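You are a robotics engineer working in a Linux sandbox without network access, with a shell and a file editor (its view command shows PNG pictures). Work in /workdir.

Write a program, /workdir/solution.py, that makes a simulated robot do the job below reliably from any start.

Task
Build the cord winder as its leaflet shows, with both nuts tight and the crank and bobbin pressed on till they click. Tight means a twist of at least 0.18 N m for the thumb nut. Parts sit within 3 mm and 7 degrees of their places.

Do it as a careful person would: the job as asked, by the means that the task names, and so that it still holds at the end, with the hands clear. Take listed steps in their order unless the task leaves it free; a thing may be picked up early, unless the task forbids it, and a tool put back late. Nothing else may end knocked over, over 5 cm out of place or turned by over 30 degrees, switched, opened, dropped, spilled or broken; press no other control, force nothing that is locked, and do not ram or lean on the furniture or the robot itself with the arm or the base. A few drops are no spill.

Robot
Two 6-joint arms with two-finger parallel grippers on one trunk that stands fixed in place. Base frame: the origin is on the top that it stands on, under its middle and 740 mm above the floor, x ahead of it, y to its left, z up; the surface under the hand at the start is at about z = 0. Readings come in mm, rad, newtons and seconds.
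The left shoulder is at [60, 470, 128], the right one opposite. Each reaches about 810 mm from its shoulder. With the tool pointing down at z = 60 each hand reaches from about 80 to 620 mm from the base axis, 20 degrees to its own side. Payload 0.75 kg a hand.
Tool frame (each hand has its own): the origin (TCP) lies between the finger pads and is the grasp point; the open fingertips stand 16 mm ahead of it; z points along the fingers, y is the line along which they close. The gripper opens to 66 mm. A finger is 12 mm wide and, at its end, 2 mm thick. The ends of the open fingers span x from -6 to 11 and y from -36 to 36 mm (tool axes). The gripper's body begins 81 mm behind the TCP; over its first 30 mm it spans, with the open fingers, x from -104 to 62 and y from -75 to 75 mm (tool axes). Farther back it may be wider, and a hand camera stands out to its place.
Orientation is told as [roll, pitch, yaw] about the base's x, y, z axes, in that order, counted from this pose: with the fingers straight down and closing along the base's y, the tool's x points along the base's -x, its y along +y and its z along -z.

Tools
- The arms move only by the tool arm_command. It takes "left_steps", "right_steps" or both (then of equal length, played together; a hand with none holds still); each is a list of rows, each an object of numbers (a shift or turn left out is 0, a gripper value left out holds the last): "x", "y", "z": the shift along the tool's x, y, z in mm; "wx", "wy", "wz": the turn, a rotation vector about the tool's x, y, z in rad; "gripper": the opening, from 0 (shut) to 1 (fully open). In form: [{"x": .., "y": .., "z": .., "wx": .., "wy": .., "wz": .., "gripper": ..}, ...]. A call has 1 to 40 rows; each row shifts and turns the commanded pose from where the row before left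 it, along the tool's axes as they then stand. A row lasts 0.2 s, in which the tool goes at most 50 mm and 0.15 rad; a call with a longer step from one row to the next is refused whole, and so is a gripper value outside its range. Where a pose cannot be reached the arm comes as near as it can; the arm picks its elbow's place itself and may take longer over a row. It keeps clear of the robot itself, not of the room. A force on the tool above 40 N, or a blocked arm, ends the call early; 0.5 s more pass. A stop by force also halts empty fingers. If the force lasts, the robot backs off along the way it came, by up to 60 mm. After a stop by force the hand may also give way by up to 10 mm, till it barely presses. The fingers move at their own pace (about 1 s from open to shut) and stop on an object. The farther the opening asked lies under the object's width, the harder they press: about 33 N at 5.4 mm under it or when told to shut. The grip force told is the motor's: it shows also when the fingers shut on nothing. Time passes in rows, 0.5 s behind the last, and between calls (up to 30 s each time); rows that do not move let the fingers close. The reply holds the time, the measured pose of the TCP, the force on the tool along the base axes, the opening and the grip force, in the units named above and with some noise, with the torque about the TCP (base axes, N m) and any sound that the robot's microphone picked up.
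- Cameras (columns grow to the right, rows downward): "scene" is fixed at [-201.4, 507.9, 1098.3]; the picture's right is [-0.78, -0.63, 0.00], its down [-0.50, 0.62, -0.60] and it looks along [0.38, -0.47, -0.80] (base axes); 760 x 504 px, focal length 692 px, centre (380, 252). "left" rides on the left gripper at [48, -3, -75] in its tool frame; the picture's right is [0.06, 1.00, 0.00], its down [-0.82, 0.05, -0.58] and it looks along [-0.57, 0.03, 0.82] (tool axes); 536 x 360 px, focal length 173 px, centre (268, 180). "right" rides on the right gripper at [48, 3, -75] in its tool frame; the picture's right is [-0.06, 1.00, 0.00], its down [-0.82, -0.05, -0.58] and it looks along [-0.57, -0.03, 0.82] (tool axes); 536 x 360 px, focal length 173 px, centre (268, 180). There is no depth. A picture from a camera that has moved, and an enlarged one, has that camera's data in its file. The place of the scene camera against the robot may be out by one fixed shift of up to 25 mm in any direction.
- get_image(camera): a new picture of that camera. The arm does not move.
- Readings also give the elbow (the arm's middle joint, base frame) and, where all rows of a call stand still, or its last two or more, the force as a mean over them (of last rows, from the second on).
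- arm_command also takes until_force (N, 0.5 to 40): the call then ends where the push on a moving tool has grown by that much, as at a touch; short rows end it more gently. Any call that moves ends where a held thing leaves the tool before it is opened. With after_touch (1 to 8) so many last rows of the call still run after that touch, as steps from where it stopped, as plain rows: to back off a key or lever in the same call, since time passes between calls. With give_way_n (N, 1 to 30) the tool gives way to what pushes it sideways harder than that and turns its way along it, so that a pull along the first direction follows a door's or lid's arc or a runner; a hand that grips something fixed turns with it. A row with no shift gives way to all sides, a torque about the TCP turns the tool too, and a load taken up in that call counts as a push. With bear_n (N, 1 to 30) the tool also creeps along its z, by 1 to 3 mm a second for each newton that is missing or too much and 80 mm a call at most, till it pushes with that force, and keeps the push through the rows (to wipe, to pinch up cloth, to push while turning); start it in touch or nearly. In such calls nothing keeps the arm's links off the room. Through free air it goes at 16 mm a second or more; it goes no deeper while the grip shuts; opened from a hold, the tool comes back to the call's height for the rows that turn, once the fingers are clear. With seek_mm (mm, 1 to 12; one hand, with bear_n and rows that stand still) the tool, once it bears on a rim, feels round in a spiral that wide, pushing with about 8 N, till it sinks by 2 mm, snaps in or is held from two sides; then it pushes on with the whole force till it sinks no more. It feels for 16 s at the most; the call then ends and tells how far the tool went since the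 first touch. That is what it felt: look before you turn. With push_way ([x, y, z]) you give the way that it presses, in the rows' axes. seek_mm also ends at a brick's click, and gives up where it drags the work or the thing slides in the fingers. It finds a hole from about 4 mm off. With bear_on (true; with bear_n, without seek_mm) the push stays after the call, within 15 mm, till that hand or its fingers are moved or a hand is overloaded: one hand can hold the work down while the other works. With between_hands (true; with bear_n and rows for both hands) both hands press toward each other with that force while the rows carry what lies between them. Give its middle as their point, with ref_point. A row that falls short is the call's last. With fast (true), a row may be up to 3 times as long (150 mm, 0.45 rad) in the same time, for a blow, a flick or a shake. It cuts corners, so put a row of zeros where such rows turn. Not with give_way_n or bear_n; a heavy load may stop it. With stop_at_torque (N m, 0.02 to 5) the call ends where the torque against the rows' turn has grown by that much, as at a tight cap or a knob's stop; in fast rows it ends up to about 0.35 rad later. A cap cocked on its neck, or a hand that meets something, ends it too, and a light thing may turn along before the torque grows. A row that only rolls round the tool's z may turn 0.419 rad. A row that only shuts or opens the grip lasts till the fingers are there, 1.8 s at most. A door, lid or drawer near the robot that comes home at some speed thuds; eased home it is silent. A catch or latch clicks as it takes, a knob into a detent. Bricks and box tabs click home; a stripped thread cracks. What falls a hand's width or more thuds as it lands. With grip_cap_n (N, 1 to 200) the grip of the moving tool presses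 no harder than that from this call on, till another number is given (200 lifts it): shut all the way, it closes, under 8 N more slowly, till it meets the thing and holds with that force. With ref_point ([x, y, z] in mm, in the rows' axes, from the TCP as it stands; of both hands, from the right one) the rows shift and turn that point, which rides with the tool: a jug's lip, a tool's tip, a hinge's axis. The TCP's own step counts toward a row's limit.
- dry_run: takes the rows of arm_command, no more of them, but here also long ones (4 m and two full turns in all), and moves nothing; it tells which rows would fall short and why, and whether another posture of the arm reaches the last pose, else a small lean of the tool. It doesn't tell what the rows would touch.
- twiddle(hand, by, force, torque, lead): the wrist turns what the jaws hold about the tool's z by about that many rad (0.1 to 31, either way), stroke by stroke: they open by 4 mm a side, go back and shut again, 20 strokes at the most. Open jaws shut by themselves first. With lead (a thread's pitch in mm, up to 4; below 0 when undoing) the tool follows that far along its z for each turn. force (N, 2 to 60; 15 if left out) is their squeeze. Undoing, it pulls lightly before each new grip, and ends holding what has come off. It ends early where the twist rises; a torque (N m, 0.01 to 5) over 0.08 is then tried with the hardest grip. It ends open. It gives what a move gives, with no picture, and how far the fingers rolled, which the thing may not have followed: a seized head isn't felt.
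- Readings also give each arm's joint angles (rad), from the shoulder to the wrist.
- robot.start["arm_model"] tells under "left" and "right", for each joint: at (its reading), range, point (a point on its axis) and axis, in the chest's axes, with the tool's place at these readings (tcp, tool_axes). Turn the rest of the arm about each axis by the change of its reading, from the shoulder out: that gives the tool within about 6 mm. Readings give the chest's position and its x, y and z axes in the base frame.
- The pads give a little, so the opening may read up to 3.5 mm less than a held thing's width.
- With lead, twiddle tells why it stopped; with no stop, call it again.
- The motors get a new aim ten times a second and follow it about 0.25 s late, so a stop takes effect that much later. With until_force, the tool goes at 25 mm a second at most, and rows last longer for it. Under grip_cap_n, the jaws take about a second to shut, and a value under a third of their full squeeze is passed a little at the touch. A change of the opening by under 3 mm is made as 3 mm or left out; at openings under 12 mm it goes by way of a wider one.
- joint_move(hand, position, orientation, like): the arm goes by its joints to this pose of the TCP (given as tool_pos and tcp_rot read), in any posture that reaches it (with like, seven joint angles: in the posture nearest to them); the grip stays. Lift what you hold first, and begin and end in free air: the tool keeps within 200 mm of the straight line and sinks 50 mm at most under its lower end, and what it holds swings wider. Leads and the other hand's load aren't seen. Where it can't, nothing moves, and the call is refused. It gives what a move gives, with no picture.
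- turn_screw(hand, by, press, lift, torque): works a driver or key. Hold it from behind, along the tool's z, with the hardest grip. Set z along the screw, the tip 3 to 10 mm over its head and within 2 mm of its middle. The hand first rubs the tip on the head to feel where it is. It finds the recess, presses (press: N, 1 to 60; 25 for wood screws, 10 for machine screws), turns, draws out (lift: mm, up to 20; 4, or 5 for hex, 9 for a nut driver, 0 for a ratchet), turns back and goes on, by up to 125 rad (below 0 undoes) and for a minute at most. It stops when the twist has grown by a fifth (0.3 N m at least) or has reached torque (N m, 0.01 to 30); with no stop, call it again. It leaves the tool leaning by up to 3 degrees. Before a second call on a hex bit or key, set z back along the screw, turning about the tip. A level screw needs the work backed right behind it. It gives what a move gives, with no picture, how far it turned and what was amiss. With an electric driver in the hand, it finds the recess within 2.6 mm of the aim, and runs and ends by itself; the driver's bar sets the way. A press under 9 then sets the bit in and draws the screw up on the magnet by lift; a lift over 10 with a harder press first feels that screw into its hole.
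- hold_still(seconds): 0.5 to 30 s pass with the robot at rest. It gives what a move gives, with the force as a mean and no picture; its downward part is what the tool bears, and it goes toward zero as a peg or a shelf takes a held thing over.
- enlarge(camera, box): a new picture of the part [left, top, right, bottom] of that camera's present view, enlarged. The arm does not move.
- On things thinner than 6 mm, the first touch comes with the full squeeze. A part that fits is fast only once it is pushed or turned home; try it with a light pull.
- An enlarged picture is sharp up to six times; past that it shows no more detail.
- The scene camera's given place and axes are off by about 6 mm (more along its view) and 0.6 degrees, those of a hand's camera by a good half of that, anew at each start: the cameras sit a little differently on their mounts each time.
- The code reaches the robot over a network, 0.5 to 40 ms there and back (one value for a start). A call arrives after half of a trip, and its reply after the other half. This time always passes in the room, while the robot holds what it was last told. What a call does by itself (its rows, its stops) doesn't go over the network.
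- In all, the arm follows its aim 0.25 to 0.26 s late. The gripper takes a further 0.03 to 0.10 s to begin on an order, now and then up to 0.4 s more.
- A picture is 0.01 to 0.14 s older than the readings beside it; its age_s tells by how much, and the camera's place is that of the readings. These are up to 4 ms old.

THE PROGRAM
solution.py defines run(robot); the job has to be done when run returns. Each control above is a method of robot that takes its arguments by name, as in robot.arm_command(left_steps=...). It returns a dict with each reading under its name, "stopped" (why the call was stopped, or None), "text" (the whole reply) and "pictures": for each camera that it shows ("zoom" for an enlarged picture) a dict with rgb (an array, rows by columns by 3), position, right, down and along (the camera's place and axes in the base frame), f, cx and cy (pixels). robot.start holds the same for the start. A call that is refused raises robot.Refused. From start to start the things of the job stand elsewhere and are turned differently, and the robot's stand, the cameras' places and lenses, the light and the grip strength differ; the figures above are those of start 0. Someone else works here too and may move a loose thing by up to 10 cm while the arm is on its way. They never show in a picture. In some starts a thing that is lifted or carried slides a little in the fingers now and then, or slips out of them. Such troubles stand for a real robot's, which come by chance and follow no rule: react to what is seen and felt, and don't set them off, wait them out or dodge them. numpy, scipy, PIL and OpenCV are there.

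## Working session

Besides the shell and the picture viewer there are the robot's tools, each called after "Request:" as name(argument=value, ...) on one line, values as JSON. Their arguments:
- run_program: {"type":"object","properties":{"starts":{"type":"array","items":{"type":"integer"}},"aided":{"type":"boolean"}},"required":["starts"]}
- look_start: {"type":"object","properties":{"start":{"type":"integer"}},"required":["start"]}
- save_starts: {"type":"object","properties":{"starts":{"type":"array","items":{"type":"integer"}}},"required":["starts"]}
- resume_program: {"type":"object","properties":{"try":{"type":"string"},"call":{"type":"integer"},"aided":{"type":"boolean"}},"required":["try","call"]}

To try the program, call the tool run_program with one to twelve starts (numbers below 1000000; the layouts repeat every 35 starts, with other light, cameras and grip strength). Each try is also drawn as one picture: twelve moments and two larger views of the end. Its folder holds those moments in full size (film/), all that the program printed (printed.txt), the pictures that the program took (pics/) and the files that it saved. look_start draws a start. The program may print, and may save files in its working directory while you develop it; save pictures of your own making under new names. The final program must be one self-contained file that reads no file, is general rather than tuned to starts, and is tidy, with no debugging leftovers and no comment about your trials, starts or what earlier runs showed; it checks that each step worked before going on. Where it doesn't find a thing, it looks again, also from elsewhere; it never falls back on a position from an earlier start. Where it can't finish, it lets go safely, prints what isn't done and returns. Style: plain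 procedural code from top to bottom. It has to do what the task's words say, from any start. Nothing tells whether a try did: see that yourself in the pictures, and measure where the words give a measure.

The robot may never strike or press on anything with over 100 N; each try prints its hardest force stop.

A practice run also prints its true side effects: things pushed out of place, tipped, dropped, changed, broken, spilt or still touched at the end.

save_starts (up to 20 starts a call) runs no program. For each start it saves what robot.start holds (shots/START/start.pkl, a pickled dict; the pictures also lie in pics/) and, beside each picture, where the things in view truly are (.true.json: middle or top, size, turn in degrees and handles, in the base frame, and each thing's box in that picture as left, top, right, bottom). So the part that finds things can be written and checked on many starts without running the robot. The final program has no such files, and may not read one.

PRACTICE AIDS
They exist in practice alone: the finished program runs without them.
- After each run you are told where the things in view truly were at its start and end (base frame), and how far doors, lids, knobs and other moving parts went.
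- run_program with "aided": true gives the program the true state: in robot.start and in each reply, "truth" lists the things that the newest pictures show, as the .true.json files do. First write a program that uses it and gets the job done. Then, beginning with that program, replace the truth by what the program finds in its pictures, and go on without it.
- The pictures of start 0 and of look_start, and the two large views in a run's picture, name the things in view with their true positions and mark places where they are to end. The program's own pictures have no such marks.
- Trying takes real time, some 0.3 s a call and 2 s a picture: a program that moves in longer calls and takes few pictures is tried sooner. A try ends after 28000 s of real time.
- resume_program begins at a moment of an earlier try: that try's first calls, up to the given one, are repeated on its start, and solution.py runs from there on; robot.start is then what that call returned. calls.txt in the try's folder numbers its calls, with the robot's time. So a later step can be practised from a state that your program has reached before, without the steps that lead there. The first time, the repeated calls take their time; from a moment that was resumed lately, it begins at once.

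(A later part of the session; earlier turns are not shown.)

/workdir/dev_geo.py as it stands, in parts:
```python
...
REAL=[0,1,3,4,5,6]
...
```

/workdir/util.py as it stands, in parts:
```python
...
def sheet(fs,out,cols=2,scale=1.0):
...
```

```bash
cd /workdir && ls && cat dev_geo.py
```

```text
boardp.pkl
boardp2.pkl
boardposes.pkl
calposes.pkl
col.py
dev_geo.py
dev_ref.py
exp.py
explib.py
pics
res_4_left.pkl
res_4_right.pkl
res_9_left.pkl
res_9_right.pkl
runs
shots
solution.py
src
start0
t1.py
t2.py
t3.py
t4.py
t5.py
util.py
import numpy as np, cv2, pickle
from scipy.spatial import ConvexHull
from scipy.spatial.transform import Rotation
from scipy.optimize import least_squares
from PIL import Image

def frame(R=np.eye(3), p=(0,0,0)):
    T=np.eye(4); T[:3,:3]=R; T[:3,3]=p; return T
def turn(v): return Rotation.from_rotvec(v).as_matrix()
def twist(v): return frame(turn(v[3:]),v[:3])
def flat(x,y,z=0,yaw=0): return frame(turn([0,0,yaw]),(x,y,z))
def moved(T,P): return np.asarray(P,float)@T[:3,:3].T+T[:3,3]
inv=np.linalg.inv
DOWN=np.diag([-1.,1,-1])
def tool_of(r,h): return frame(Rotation.from_euler('xyz',r[h+'_tcp_rot']).as_matrix()@DOWN,r[h+'_tool_pos'])
def cam_of(p):
    U,_,V=np.linalg.svd(np.array([p['right'],p['down'],p['along']],float).T)
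    return frame(U@V,p['position'])
def lathe(profile,x=0,y=0,n=48):
    a=np.arange(n)*2*np.pi/n
    return np.vstack([np.c_[x+r*np.cos(a),y+r*np.sin(a),np.full(n,z)] for r,z in profile])
def drum(r,z0,z1,c=0.0,x=0,y=0):
    return lathe([(r-c,z0),(r,z0+c),(r,z1-c),(r-c,z1)],x,y)
def block(x0,x1,y0,y1,z0,z1,r=0.0):
    ball=np.array([[np.cos(a)*np.cos(b),np.sin(a)*np.cos(b),np.sin(b)] for a in np.linspace(0,np.pi/2,4) for b in np.linspace(0,np.pi/2,4)])
    return np.vstack([[x+sx*-r,y+sy*-r,z+sz*-r]+r*ball*[sx,sy,sz] for x,sx in((x0,-1),(x1,1)) for y,sy in((y0,-1),(y1,1)) for z,sz in((z0,-1),(z1,1))])
def solid(P,paint):
    return dict(points=P,planes=np.unique(ConvexHull(P).equations.round(4),axis=0),paint=paint,mid=P.mean(0),size=np.linalg.norm(P-P.mean(0),axis=1).max())
def pix(tile,Pc): return Pc[:,:2]/np.maximum(Pc[:,2:],1e-3)*tile['f']+[tile['cx'],tile['cy']]
def crossing(s,eye,rays,margin):
    gap=-(s['planes'][:,:3]@eye+s['planes'][:,3])+margin
    rate=rays@s['planes'][:,:3].T
    t=gap/np.where(abs(rate)<1e-9,1e-9,rate)
    return np.where(rate<0,t,-np.inf).max(1),np.where(rate>=0,t,np.inf).min(1)
def contour(s,eye,step):
    look=-s['planes'][np.argmax(s['planes'][:,:3]@eye+s['planes'][:,3]),:3]
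    a=np.cross(look,np.eye(3)[np.argmin(abs(look))]); b=np.cross(look,a)
    d=s['points']-eye
    uv=np.c_[d@a,d@b]/(d@look)[:,None]
    i=cv2.convexHull((1000*(uv-uv.mean(0))).astype(np.float32),returnPoints=False).ravel()
    j=np.roll(i,-1)
    seg=s['points'][j]-s['points'][i]
    L=np.linalg.norm(np.cross(seg,d[i]),axis=1)/np.linalg.norm(d[i],axis=1)+1e-9
    cum=np.r_[0,np.cumsum(L)]
    at=np.arange(step/2,cum[-1],step); k=np.searchsorted(cum,at)-1; w=(at-cum[k])/L[k]
    X=s['points'][i[k]]+w[:,None]*seg[k]
    N=np.cross(X-eye,seg[k]); N/=np.linalg.norm(N,axis=1)[:,None]+1e-12
    N*=np.sign(((X-s['mid'])*N).sum(1))[:,None]
    return X,N,(i[k],j[k],w)
def outline(solids,pose,cam,others,step):
    eye=moved(inv(pose),cam[:3,3])
    parts=[contour(s,eye,step) for s in solids]
    X=np.vstack([p[0] for p in parts]); N=np.vstack([p[1] for p in parts])
    own=np.concatenate([np.full(len(p[0]),k) for k,p in enumerate(parts)])
    idx=[np.concatenate([p[2][m] for p in parts]) for m in range(3)]
    paint=np.array([s['paint'] for s in solids])[own]
    keep=np.ones(len(X),bool)
    for sol,T,margin in [(solids,pose,0.15)]+others:
        M=inv(T)@pose; e=moved(M,eye); rays=moved(M,X)-e; L=np.linalg.norm(rays,axis=1)
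        for k,s in enumerate(sol):
            near=keep&(np.linalg.norm(np.cross(rays,s['mid']-e),axis=1)<(s['size']+2*margin)*L)
            if sol is solids: near&=own!=k
            if near.any():
                t0,t1=crossing(s,e,rays[near],margin)
                keep[near]=~((t0<t1)&(t1>0)&((t0<1)|(paint[near]==s['paint'])))
    return dict(X=X[keep],N=N[keep],own=own[keep],paint=paint[keep],i=idx[0][keep],j=idx[1][keep],w=idx[2][keep])
def in_tile(tile,M,o,border):
    Pc=moved(M,o['X']); u=pix(tile,Pc); Nc=o['N']@M[:3,:3].T
    n=Nc[:,:2]/np.linalg.norm(Nc[:,:2],axis=1)[:,None]
    h,w=tile['rgb'].shape[:2]
    ok=(Pc[:,2]>10)&(u[:,0]>border)&(u[:,1]>border)&(u[:,0]<w-border)&(u[:,1]<h-border)
    return np.flatnonzero(ok),u[ok],n[ok]
def profile(img,u,n,offs,side=0):
    p=u[:,None]+n[:,None]*offs[None,:,None]+side*np.c_[-n[:,1],n[:,0]][:,None]-0.5
    return cv2.remap(img,p.astype(np.float32),None,cv2.INTER_LINEAR,borderMode=cv2.BORDER_REPLICATE)
def edges(tile,u,n,reach):
    if 'soft' not in tile: tile['soft']=cv2.GaussianBlur(np.sqrt(tile['rgb'].astype(np.float32)+8),(0,0),0.7)
    offs=np.arange(-reach-2,reach+3,dtype=float)
    v=sum(profile(tile['soft'],u,n,offs,s) for s in(-1.5,0,1.5))/3
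    d=(v[:,2:]-v[:,:-2])/2
    lum=d.mean(2,keepdims=True)
    g=np.sqrt((lum[...,0]**2)+4*((d-lum)**2).sum(2))
    a,b,c=g[:,:-2],g[:,1:-1],g[:,2:]
    peak=(b>a)&(b>=c)
    at=offs[2:-2]+0.5*(a-c)/np.minimum(a-2*b+c,-1e-6)*peak
    return at,peak*b**2/(b**2+0.15**2)*(b>0.05)*np.sqrt(b/(g.max(1,keepdims=True)+1e-6))
def fingers_at(tool,opening,margin=1.0):
    return [(FINGER[s],tool@flat(0,s*opening/2),margin) for s in(1,-1)]
def finger(s):
    w=np.array([[x,y,z] for xs,ys,z in(((-1.5,8.5),(0,1.57),16),((-19.2,18.8),(4.65,24.2),-35)) for x in xs for y in ys])
    b=np.array([[x,y,z] for x,z in((-19.5,-35),(19,-35),(26,-41),(29,-50),(27,-57),(20,-81),(-25,-81),(-27,-55)) for y in(4.7,26)])
    return [solid(w*[1,s,1],'black'),solid(b*[1,s,1.],'black')]
FINGER={s:finger(s) for s in(1,-1)}
def draw(tile,M,o,col=(0,255,0),img=None):
    img=tile['rgb'].copy() if img is None else img
    k,u,n=in_tile(tile,M,o,0)
    for p in u: img[int(p[1]),int(p[0])]=col
    return img
def fit(solids,pose,cam,tiles,others,sig,reaches=(12,6,3),step=1.0,prior=None):
    prior=pose if prior is None else prior
    for reach in reaches:
        o=outline(solids,pose,cam,others,step)
        rows=[]
        for t in tiles:
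            k,u,n=in_tile(t,inv(cam)@pose,o,3)
            if len(k): rows.append((k,(u-[t['cx'],t['cy']])/t['f'],n,np.full(len(k),t['f']))+edges(t,u,n,reach))
        k,u0,n,f,at,st=[np.concatenate(c) for c in zip(*rows)]
        X=o['X'][k]
        for s in np.geomspace(reach/2,max(reach/5,0.7),5):
            M=inv(cam)@pose; Pc=moved(M,X)
            d=((Pc[:,:2]/Pc[:,2:]-u0)*n).sum(1)*f
            w=st*np.exp(-0.5*((at-d[:,None])/s)**2)
            tot=w.sum(1); r=(w*at).sum(1)/(tot+1e-9)-d
            wt=tot/(tot+0.15)
            g=np.c_[n,-(n*Pc[:,:2]).sum(1)/Pc[:,2]]*(f/Pc[:,2])[:,None]@M[:3,:3]
            J=np.c_[g,np.cross(X,g)]
            E=inv(prior)@pose; e=np.r_[E[:3,3],Rotation.from_matrix(E[:3,:3]).as_rotvec()]
            H=(J.T*wt)@J/(3*s)**2+np.diag(1/np.array(sig)**2)
            pose=pose@twist(np.linalg.solve(H,J.T@(wt*r)/(3*s)**2-e/np.array(sig)**2))
    return pose,dict(o=o,k=k,n=n,f=f,target=(u0*n).sum(1)+(d+r)/f,wt=wt,r=r,H=H)

HUES=dict(wood=(-43,17,0.22,0.85),light=(-55,14,0.3,0.9),brass=(-72,11,0.6,1.5),yellow=(-82,9,0.9,9),red=(-5,17,0.5,9),pink=(23,14,0.35,9),purple=(59,15,0.4,9),blue=(129,17,0.4,9),teal=(180,17,0.35,9),green=(-138,17,0.35,9))
def tint(tile,white=None):
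    if 'hue' not in tile:
        L=np.log(cv2.GaussianBlur(tile['rgb'].astype(np.float32),(0,0),0.8)+4)
        a,b=L[...,0]-L[...,1],L[...,2]-L[...,1]
        w=np.array([0,-0.06]) if white is None else white
        for lim in (0.15,0.08):
            g=(np.hypot(a-w[0],b-w[1])<lim)&(L[...,1]>4.2)
            if g.mean()>0.03: w=np.array([np.median(a[g]),np.median(b[g])])
        tile['white']=w
        tile['hue']=np.degrees(np.arctan2(b-w[1],a-w[0])); tile['sat']=np.hypot(a-w[0],b-w[1]); tile['lum']=L.mean(2)
    return tile
def painted(tile,paint):
    tint(tile); h,dh,s0,s1=HUES[paint]
    return ((abs((tile['hue']-h+180)%360-180)<dh)&(tile['sat']>s0)&(tile['sat']<s1)).astype(np.float32)
def slide(solids,pose,cam,tile,others,paint,span,gap=2):
    o=outline(solids,pose,cam,others,2.0); M=inv(cam)@pose
    k,u,n=in_tile(tile,M,o,0); m=o['paint'][k]==paint; u,n=u[m],n[m]
    img=cv2.GaussianBlur(painted(tile,paint),(0,0),gap)
    g=np.linspace(-span,span,31); sh=np.stack(np.meshgrid(g,g),-1).reshape(-1,1,2)
    f=lambda p: cv2.remap(img,(p+sh-0.5).astype(np.float32),None,cv2.INTER_LINEAR)
    sc=(f(u-gap*n)-f(u+gap*n)).mean(1); b=sh[np.argmax(sc),0]
    z=np.median(moved(M,o['X'][k])[:,2])
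    return frame(p=cam[:3,:3]@np.r_[b*z/tile['f'],0])@pose,sc.max()
REAL=[0,1,3,4,5,6]
def chain(m):
    c=np.array([0,0,128.])
    ax=np.array(m['axis'])[REAL]; ax/=np.linalg.norm(ax,axis=1)[:,None]
    U,_,V=np.linalg.svd(np.array(m['tool_axes']).T)
    return dict(at=np.array(m['at'])[REAL],point=np.array(m['point'])[REAL]+c,axis=ax,tool=frame(U@V,m['tcp']+c),range=np.array(m['range'])[REAL])
def forward(ch,q):
    T=np.eye(4); P=[];A=[]
    for p,a,R in zip(ch['point'],ch['axis'],turn(ch['axis']*(q-ch['at'])[:,None])):
        P.append(moved(T,p)); A.append(T[:3,:3]@a); T=T@frame(R,p-R@p)
    return T@ch['tool'],np.array(P),np.array(A)
def gap(A,B): return np.r_[B[:3,3]-A[:3,3],Rotation.from_matrix(B[:3,:3]@A[:3,:3].T).as_rotvec()]
def inverse(ch,T,q):
    q=np.array(q,float)
    for _ in range(8):
        F,P,A=forward(ch,q); q=q+np.linalg.solve(np.c_[np.cross(A,F[:3,3]-P),A].T,gap(F,T))
    return q
```

```bash
cd /workdir && cat explib.py exp.py util.py dev_ref.py && cat t4.py
```

```text
import numpy as np, time, pickle
from scipy.spatial.transform import Rotation as Rot
from PIL import Image
R0 = np.diag([-1.,1,-1])
LOG=[]
def rot_of(rpy): return Rot.from_euler('xyz',rpy).as_matrix()@R0
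def rpy_of(R): return Rot.from_matrix(R@R0).as_euler('xyz')
def pose(r,h): return np.array(r[h+'_tool_pos']), rot_of(r[h+'_tcp_rot'])
def call(robot,name,**k):
    t=time.time()
    r=getattr(robot,name)(**k)
    d={a:b for a,b in r.items() if a!='pictures'}
    d['cams']={c:{a:b for a,b in p.items() if a!='rgb'} for c,p in (r.get('pictures') or {}).items()}
    d['call']=(name,k); d['wall']=time.time()-t
    LOG.append(d)
    return r
def dump(): pickle.dump(LOG,open('log.pkl','wb'))
def rows_to(p0,Ra,p1,Rb,step=30,astep=0.12,n=None):
    rv=Rot.from_matrix(Ra.T@Rb).as_rotvec()
    if n is None: n=max(1,int(np.ceil(max(np.linalg.norm(p1-p0)/step,np.linalg.norm(rv)/astep))))
    rows=[];R=Ra
    for i in range(n):
        d=R.T@(p1-p0)/n
        rows.append(dict(x=float(d[0]),y=float(d[1]),z=float(d[2]),wx=float(rv[0]/n),wy=float(rv[1]/n),wz=float(rv[2]/n)))
        R=R@Rot.from_rotvec(rv/n).as_matrix()
    return rows
def proj(pic,P):
    d=np.asarray(P,float)-np.array(pic['position'])
    z=d@np.array(pic['along'])
    return np.stack([pic['cx']+pic['f']*(d@np.array(pic['right']))/z, pic['cy']+pic['f']*(d@np.array(pic['down']))/z],-1)
def mosaic(robot,cam,box,zoom,name=None):
    W,H=(760,504) if cam=='scene' else (536,360)
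    tw,th=W/zoom,H/zoom
    nx=int(np.ceil((box[2]-box[0])/tw-1e-6)); ny=int(np.ceil((box[3]-box[1])/th-1e-6))
    x0=np.clip((box[0]+box[2])/2-nx*tw/2,0,W-nx*tw); y0=np.clip((box[1]+box[3])/2-ny*th/2,0,H-ny*th)
    out=np.zeros((ny*H,nx*W,3),np.uint8); first=None
    for j in range(ny):
        for i in range(nx):
            r=call(robot,'enlarge',camera=cam,box=[float(x0+i*tw),float(y0+j*th),float(x0+(i+1)*tw),float(y0+(j+1)*th)])
            p=r['pictures']['zoom']
            if first is None: first=dict(p)
            else:
                e=(p['cx']+i*W-first['cx'],p['cy']+j*H-first['cy'],p['f']-first['f'])
                if max(map(abs,e))>2: print('tile off',e)
            out[j*H:(j+1)*H,i*W:(i+1)*W]=p['rgb']
    first['rgb']=out
    if name:
        Image.fromarray(out).save(name+'.png'); pickle.dump({k:v for k,v in first.items() if k!='rgb'},open(name+'.pkl','wb'))
    return first
TILES=[]
def tiles(robot,cam,box,zoom,tag):
    W,H=(760,504) if cam=='scene' else (536,360)
    tw,th=W/zoom,H/zoom
    box=[max(box[0],0),max(box[1],0),min(box[2],W),min(box[3],H)]
    nx=int(np.ceil((box[2]-box[0])/tw-1e-6)); ny=int(np.ceil((box[3]-box[1])/th-1e-6))
    x0=np.clip((box[0]+box[2])/2-nx*tw/2,0,W-nx*tw); y0=np.clip((box[1]+box[3])/2-ny*th/2,0,H-ny*th)
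    out=[]
    for j in range(ny):
        for i in range(nx):
            r=call(robot,'enlarge',camera=cam,box=[float(x0+i*tw),float(y0+j*th),float(x0+(i+1)*tw),float(y0+(j+1)*th)])
            out.append(dict(r['pictures']['zoom']))
    return out
def run(robot):
    h='right'
    ch=chain(robot.start['arm_model'][h])
    call(robot,'joint_move',hand='left',position=[300,400,240],orientation=[0,0,0])
    out=[]
    for P in ([280,-100,140],[330,-380,130],[250,40,150]):
        r=call(robot,'joint_move',hand=h,position=P,orientation=[0,0,0.5])
        T=frame(rot_of([0,0,0.5]),P); q=inverse(ch,T,np.array(r[h+'_joint angles'])[REAL])
        def go(dq,tag):
            nonlocal T,q
            q=q+dq; N=forward(ch,q)[0]; E=inv(T)@N; T=N
            v=np.r_[E[:3,3],Rotation.from_matrix(E[:3,:3]).as_rotvec()]
            r=call(robot,'arm_command',right_steps=[dict(zip(('x','y','z','wx','wy','wz'),map(float,v))),{},{},{}])
            out.append((tag,q.copy(),{k:v for k,v in r.items() if k!='pictures'}))
        go(np.zeros(6),'start')
        for j,st in enumerate((0.002,0.005,0.005,0.003,0.003,0.003)):
            for s,n in ((1,6),(-1,11),(1,11),(-1,6)):
                for i in range(n): go(np.eye(6)[j]*s*st,j)
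            if P[1]!=-100 and j==2: break
        go(np.array([0.02,0.04,-0.04,0.02,0.02,0.02]),'big')
        for i in range(6):
            r=call(robot,'hold_still',seconds=0.5*2**i)
            out.append(('wait',q.copy(),{k:v for k,v in r.items() if k!='pictures'}))
    pickle.dump(out,open('j.pkl','wb'))
from PIL import Image
import numpy as np
def sheet(fs,out,cols=2,scale=1.0):
    ims=[Image.open(f) if isinstance(f,str) else Image.fromarray(f) for f in fs]
    if scale!=1: ims=[i.resize((int(i.width*scale),int(i.height*scale)),Image.LANCZOS) for i in ims]
    w=max(i.width for i in ims);h=max(i.height for i in ims)
    rows=(len(ims)+cols-1)//cols
    S=Image.new('RGB',(w*cols,h*rows))
    for k,i in enumerate(ims): S.paste(i,((k%cols)*w,(k//cols)*h))
    S.save(out)
from dev_geo import *
from util import sheet
def refine(builder,p0,psig,obs,poses,sig,reaches=(12,8,5,3,3,2),step=1.0,verbose=True):
    """p0 dict of params; obs: dict(group,cam,tiles,arg,others); poses: dict group->pose"""
    names=[k for k in p0 if psig.get(k,1.0)>0]; p=dict(p0); prior=dict(poses); poses=dict(poses)
    G=list(poses); n=len(names)
    for reach in reaches:
        cache={}
        data=[]
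        for ob in obs:
            a=ob.get('arg')
            if a not in cache:
                B=builder(p,a); dB=[]
                for k in names:
                    q=dict(p); q[k]+=0.01; dB.append([(y[0]-x[0])/0.01 for x,y in zip(B,builder(q,a))])
                cache[a]=([solid(*b) for b in B],dB)
            sol,dB=cache[a]
            pose=poses[ob['group']]
            o=outline(sol,pose,ob['cam'],ob.get('others',[]),step)
            off=np.r_[0,np.cumsum([len(s['points']) for s in sol])]
            D=np.array([np.vstack(d) for d in dB]).reshape(n,off[-1],3)
            dX=D[:,off[o['own']]+o['i']]*(1-o['w'])[None,:,None]+D[:,off[o['own']]+o['j']]*o['w'][None,:,None]
            rows=[]
            for t in ob['tiles']:
                k,u,nn=in_tile(t,inv(ob['cam'])@pose,o,3)
                if len(k): rows.append((k,(u-[t['cx'],t['cy']])/t['f'],nn,np.full(len(k),t['f']))+edges(t,u,nn,reach))
            if not rows: continue
            k,u0,nn,f,at,st=[np.concatenate(c) for c in zip(*rows)]
            data.append((ob,o['X'][k],dX[:,k],u0,nn,f,at,st))
        dp=np.zeros(n)
        for s in np.geomspace(reach/2,max(reach/5,0.7),4):
            H=np.zeros((n+6*len(G),)*2); b=np.zeros(len(H)); res=[];W=[]
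            for ob,X0,dX,u0,nn,f,at,st in data:
                X=X0+np.tensordot(dp,dX,1); gi=G.index(ob['group'])
                M=inv(ob['cam'])@poses[ob['group']]; Pc=moved(M,X)
                d=((Pc[:,:2]/Pc[:,2:]-u0)*nn).sum(1)*f
                w=st*np.exp(-0.5*((at-d[:,None])/s)**2); tot=w.sum(1); r=(w*at).sum(1)/(tot+1e-9)-d; wt=tot/(tot+0.15)
                g=np.c_[nn,-(nn*Pc[:,:2]).sum(1)/Pc[:,2]]*(f/Pc[:,2])[:,None]@M[:3,:3]
                J=np.c_[(dX*g).sum(2).T,g,np.cross(X,g)]
                ix=np.r_[np.arange(n),n+6*gi+np.arange(6)]
                H[np.ix_(ix,ix)]+=(J.T*wt)@J/(3*s)**2; b[ix]+=J.T@(wt*r)/(3*s)**2
                res.append(r);W.append(wt)
            ps=np.array([psig.get(k,1.0) for k in names])
            H[np.arange(n),np.arange(n)]+=1/ps**2; b[:n]-=(np.array([p[k]-p0[k] for k in names])+dp)/ps**2
            for gi,gname in enumerate(G):
                E=inv(prior[gname])@poses[gname]; e=np.r_[E[:3,3],Rotation.from_matrix(E[:3,:3]).as_rotvec()]
                ix=n+6*gi+np.arange(6); H[ix,ix]+=1/np.array(sig)**2; b[ix]-=e/np.array(sig)**2
            x=np.linalg.solve(H,b); dp+=x[:n]
            for gi,gname in enumerate(G): poses[gname]=poses[gname]@twist(x[n+6*gi:n+6*gi+6])
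        for k,v in zip(names,dp): p[k]+=v
        res=np.concatenate(res);W=np.concatenate(W)
    sd=np.sqrt(np.diag(np.linalg.inv(H)))[:n]
    if verbose: print('rms %.2f px, support %.2f'%(np.sqrt((W*res**2).sum()/W.sum()),W.mean()),' '.join('%s=%.2f(%.2f)'%(k,p[k],s) for k,s in zip(names,sd)))
    return p,poses
def overlay(builder,p,ob,pose,k=0,step=0.5,gamma=1):
    sol=[solid(*b) for b in builder(p,ob.get('arg'))]; t=ob['tiles'][k]
    img=(255*(t['rgb']/255.)**gamma).astype(np.uint8)
    return draw(t,inv(ob['cam'])@pose,outline(sol,pose,ob['cam'],ob.get('others',[]),step),img=img)
from dev_geo import *
np.set_printoptions(precision=2,suppress=True,linewidth=200)
C=pickle.load(open('calposes.pkl','rb'))
for run,s,bp in (('006_start4',4,(283,-52,0,np.radians(-93))),('006_start9',9,(288,-139,0,np.radians(-85)))):
  am=pickle.load(open('shots/%d/start.pkl'%s,'rb'))['arm_model']
  for h in ('right','left'):
    ch=chain(am[h]); L=[c for (r,i),c in C.items() if r==run and c['hand']==h]
    Ms=[inv(tool_of(c['reading'],h))@c['cam'] for c in L]
    M=frame(Rotation.from_matrix([m[:3,:3] for m in Ms]).mean().as_matrix(),np.median([m[:3,3] for m in Ms],0))
    print(run,h,len(L),'mount',M[:3,3],np.std([m[:3,3] for m in Ms],0))
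    for c in L:
        q0=np.array(c['reading'][h+'_joint angles'])[REAL]
        c['q']=inverse(ch,c['cam']@inv(M),q0); c['Z']=inv(c['cam'])@c['T']
        F,P,A=forward(ch,c['q'])
        pts=[(P[1]+P[2])/2,(P[2]+P[4])/2,P[5]*0.9+F[:3,3]*0.1]; w=[0.8,0.9,1.0]
        c['g']=np.array([sum(wk*np.cross(pk-P[j],[0,0,-9.81e-3])@A[j] for pk,wk,j0 in zip(pts,w,(1,3,5)) if j<=j0) for j in range(6)])
    Lr=[c for c in L if c['tag']=='rand']
    def errs(x,L):
        out=[]
        for c in L:
            tool=twist(np.r_[0,0,0,x[18:20],0])@forward(ch,c['q']+x[:6]+x[12:18]*c['g'])[0]
            true=flat(bp[0]+x[20],bp[1]+x[21],0,bp[3]+x[22])@inv(c['Z'])@inv(twist(x[6:12])@M)
            out.append(gap(tool,true))
        return np.array(out)
    for name,pr in (('none',np.r_[[1e-9]*6,[1e-9]*6,[1e-9]*8]),('offsets',np.r_[[.1]*6,[3]*3,[.006]*3,[1e-9]*8]),('+sag',np.r_[[.1]*6,[3]*3,[.006]*3,[.05]*6,1e-9,1e-9]),('+tilt',np.r_[[.1]*6,[3]*3,[.006]*3,[.05]*6,.02,.02])):
        pr=np.r_[pr,0.3,0.3,0.005]
        sl=least_squares(lambda y: np.r_[(errs(y*pr,Lr)/[.5,.5,.5,.003,.003,.003]).ravel(),y],np.zeros(23)); x=sl.x*pr; e=errs(x,Lr)
        print('  %-8s rms mm'%name,np.sqrt((e[:,:3]**2).mean(0)),'deg',np.degrees(np.sqrt((e[:,3:]**2).mean(0))),'off',np.degrees(x[:6]),'mount',x[6:9],np.degrees(x[9:12]),'sag',np.degrees(x[12:18]),np.degrees(x[18:20]))
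        if name=='+sag': xs=x
    pickle.dump((L,errs(xs,L)),open('res_%s_%s.pkl'%(s,h),'wb'))
    if h=='right':
        for c,e in zip(L,errs(xs,L)):
            F,P,A=forward(ch,c['q']); dq=np.linalg.solve(np.c_[np.cross(A,F[:3,3]-P),A].T,e)
            if s==9: print('    ',c['tag'],e[:3],np.degrees(e[3:]),'dq',np.degrees(dq),'q',np.degrees(c['q']))
```

```bash
cd /workdir && cat > t6.py <<'E'
from dev_geo import *
np.set_printoptions(precision=1,suppress=True,linewidth=220)
from util import sheet
ims=[]
for s in (3,7):
    D=pickle.load(open('runs/007_start%d/j.pkl'%s,'rb'))
    q=np.array([d[1] for d in D]); m=np.array([np.array(d[2]['right_joint angles'])[REAL] for d in D])
    img=np.full((6*130,1100,3),255,np.uint8)
    seg=[i for i,d in enumerate(D) if d[0]=='start']+[len(D)]
    for a,b in zip(seg,seg[1:]):
      for j in range(6):
        e=(m[a:b,j]-q[a:b,j])*1000
        cv2.line(img,(0,130*j+65),(1100,130*j+65),(200,200,200))
        for i in range(a,b):
            k=2.0 if j in(1,2) else 5
            cv2.circle(img,(int(10+i*2.4),int(130*j+65-k*e[i-a])),1,(255,0,0) if D[i][0]==j else (0,0,255) if D[i][0]=='wait' else (0,0,0),-1)
    ims.append(img)
    for a,b in zip(seg,seg[1:]):
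        print(s,'start',(m[a]-q[a])*1000, 'q',q[a]*57.3)
        for j in range(6):
            ii=[i for i in range(a,b) if D[i][0]==j]
            if ii: e=(m[ii,j]-q[ii,j])*1000; print('   j',j,'min %.1f max %.1f'%(e.min(),e.max()))
        for i in range(b-7,b): print('      ',D[i][0],(m[i]-q[i])*1000,D[i][2].get('right_mean force'))
sheet(ims,'pics/j.png',1,0.7)
E
python3 t6.py
```

```text
3 start [ 2.6  3.6 15.1 -0.4  1.  -1.5] q [59.3 15.4 86.5  0.  78.2 30.6]
   j 0 min -6.4 max 4.6
   j 1 min -2.4 max 32.6
   j 2 min 5.1 max 21.1
   j 3 min -6.4 max 6.6
   j 4 min -11.0 max 9.0
   j 5 min -3.5 max 8.5
       big [-0.4 -3.4 26.1 -3.4 -7.  -5.5] [-4.35, -7.59, -2.03]
       wait [-0.4 -3.4 26.1 -3.4 -7.  -5.5] [-4.26, -7.85, -1.89]
       wait [-0.4 -3.4 24.1 -3.4 -7.  -5.5] [-3.93, -7.02, -1.79]
       wait [-0.4 -1.4 24.1 -3.4 -7.  -5.5] [-3.34, -6.25, -1.17]
       wait [-0.4 -1.4 22.1 -3.4 -5.  -5.5] [-2.88, -5.07, -0.77]
       wait [-0.4  0.6 21.1 -1.4 -5.  -5.5] [-1.95, -3.45, -0.33]
       wait [-0.4  2.6 19.1 -1.4 -5.  -3.5] [-0.99, -1.88, 0.07]
3 start [ 4.  19.1  1.5  0.2  1.1  5.8] q [ 18.4 -10.6 120.9  -0.   69.7 -10.2]
   j 0 min -8.0 max 7.0
   j 1 min -1.9 max 24.1
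   j 2 min -2.5 max 16.5
       big [-3.   0.1 18.5 -2.8 -9.9 -7.2] [-5.66, -2.52, -2.21]
       wait [-3.   0.1 18.5 -2.8 -9.9 -7.2] [-5.56, -2.33, -2.32]
       wait [-3.   0.1 16.5 -2.8 -7.9 -7.2] [-4.88, -2.09, -1.88]
       wait [-3.   0.1 15.5 -2.8 -7.9 -7.2] [-4.33, -1.75, -1.14]
       wait [-3.   2.1 13.5 -0.8 -7.9 -7.2] [-3.42, -1.6, -0.86]
       wait [-2.   2.1 13.5 -0.8 -7.9 -7.2] [-2.44, -1.21, -0.36]
       wait [-2.   4.1 11.5 -0.8 -6.9 -7.2] [-1.17, -0.64, 0.06]
3 start [ 0.8  4.6 18.8  4.4 -7.6 -3.5] q [69.6 42.7 39.3  0.  98.  40.9]
   j 0 min -4.2 max 4.8
   j 1 min 2.6 max 42.6
   j 2 min -14.2 max 13.8
       big [  1.8  -0.4  28.8  -3.6 -13.6  -3.5] [-5.25, -15.03, -3.62]
       wait [  1.8  -0.4  28.8  -3.6 -13.6  -3.5] [-5.11, -14.97, -3.54]
       wait [  1.8   1.6  27.8  -3.6 -13.6  -3.5] [-4.96, -13.66, -3.15]
       wait [  1.8   1.6  27.8  -3.6 -13.6  -3.5] [-4.27, -12.04, -2.53]
       wait [  1.8   3.6  25.8  -3.6 -11.6  -3.5] [-3.41, -9.94, -1.96]
       wait [ -0.2   5.6  23.8  -1.6 -11.6  -3.5] [-2.43, -6.96, -1.0]
       wait [ -0.2   6.6  21.8  -1.6 -11.6  -2.5] [-1.39, -3.95, -0.31]
7 start [-1.3  5.7  0.   2.6  6.1 -8.3] q [59.3 15.4 86.5  0.  78.2 30.6]
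   j 0 min -7.3 max 5.7
   j 1 min 0.7 max 31.7
   j 2 min 3.0 max 23.0
   j 3 min -7.4 max 7.6
   j 4 min -8.9 max 4.1
   j 5 min -7.3 max 7.7
       big [ 3.7  2.7 21.  -3.4 -4.9  1.7] [-4.5, -8.59, -2.25]
       wait [ 3.7  2.7 21.  -1.4 -4.9  1.7] [-4.64, -8.32, -2.6]
       wait [ 3.7  3.7 19.  -1.4 -4.9  1.7] [-4.29, -7.65, -2.32]
       wait [ 3.7  3.7 17.  -1.4 -2.9  1.7] [-3.88, -6.79, -1.8]
       wait [ 3.7  3.7 15.  -1.4 -2.9  1.7] [-3.13, -5.42, -1.12]
       wait [ 3.7  5.7 14.  -1.4 -2.9  3.7] [-1.42, -2.6, -0.17]
       wait [ 3.7  7.7 14.  -1.4 -1.9  3.7] [-0.65, -1.3, 0.23]
7 start [-0.8 20.9 -3.3  5.1  8.1 -3. ] q [ 18.4 -10.6 120.9  -0.   69.7 -10.3]
   j 0 min -4.8 max 8.2
   j 1 min -0.1 max 23.9
   j 2 min -2.3 max 16.7
       big [-1.8  1.9 15.7 -0.9 -0.9 -7. ] [-5.81, -2.62, -3.0]
       wait [-1.8  1.9 15.7 -0.9 -0.9 -7. ] [-5.79, -2.41, -2.59]
       wait [-1.8  3.9 13.7 -0.9 -0.9 -7. ] [-5.3, -2.21, -2.05]
       wait [-1.8  3.9 11.7 -0.9 -0.9 -7. ] [-4.65, -2.04, -1.98]
       wait [-1.8  3.9  9.7  1.1  0.1 -7. ] [-3.74, -1.72, -1.42]
       wait [-1.8  4.9  8.7  1.1  0.1 -7. ] [-2.48, -1.19, -0.59]
       wait [ 0.2  4.9  6.7  1.1  2.1 -7. ] [-1.27, -0.65, 0.02]
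7 start [ 0.9  5.1 17.9  4.5 -5.1 -3.3] q [69.6 42.7 39.4  0.  98.  40.9]
   j 0 min -6.1 max 3.9
   j 1 min 1.1 max 42.1
   j 2 min -6.1 max 17.9
       big [ 1.9 16.1 -1.1 -4.5  6.9 -2.3] [-6.21, -17.9, -4.49]
       wait [ 1.9 16.1 -1.1 -4.5  6.9 -2.3] [-5.84, -17.22, -4.5]
       wait [ 1.9 18.1 -3.1 -4.5  7.9 -2.3] [-5.57, -15.93, -3.96]
       wait [ 1.9 18.1 -5.1 -4.5  7.9 -2.3] [-4.93, -13.86, -3.46]
       wait [ 1.9 20.1 -6.1 -3.5  7.9 -2.3] [-3.93, -11.22, -2.65]
       wait [ 1.9 21.1 -8.1 -3.5  9.9 -2.3] [-2.74, -7.96, -1.49]
       wait [  1.9  23.1 -10.1  -3.5   9.9  -2.3] [-1.57, -4.29, -0.55]
```

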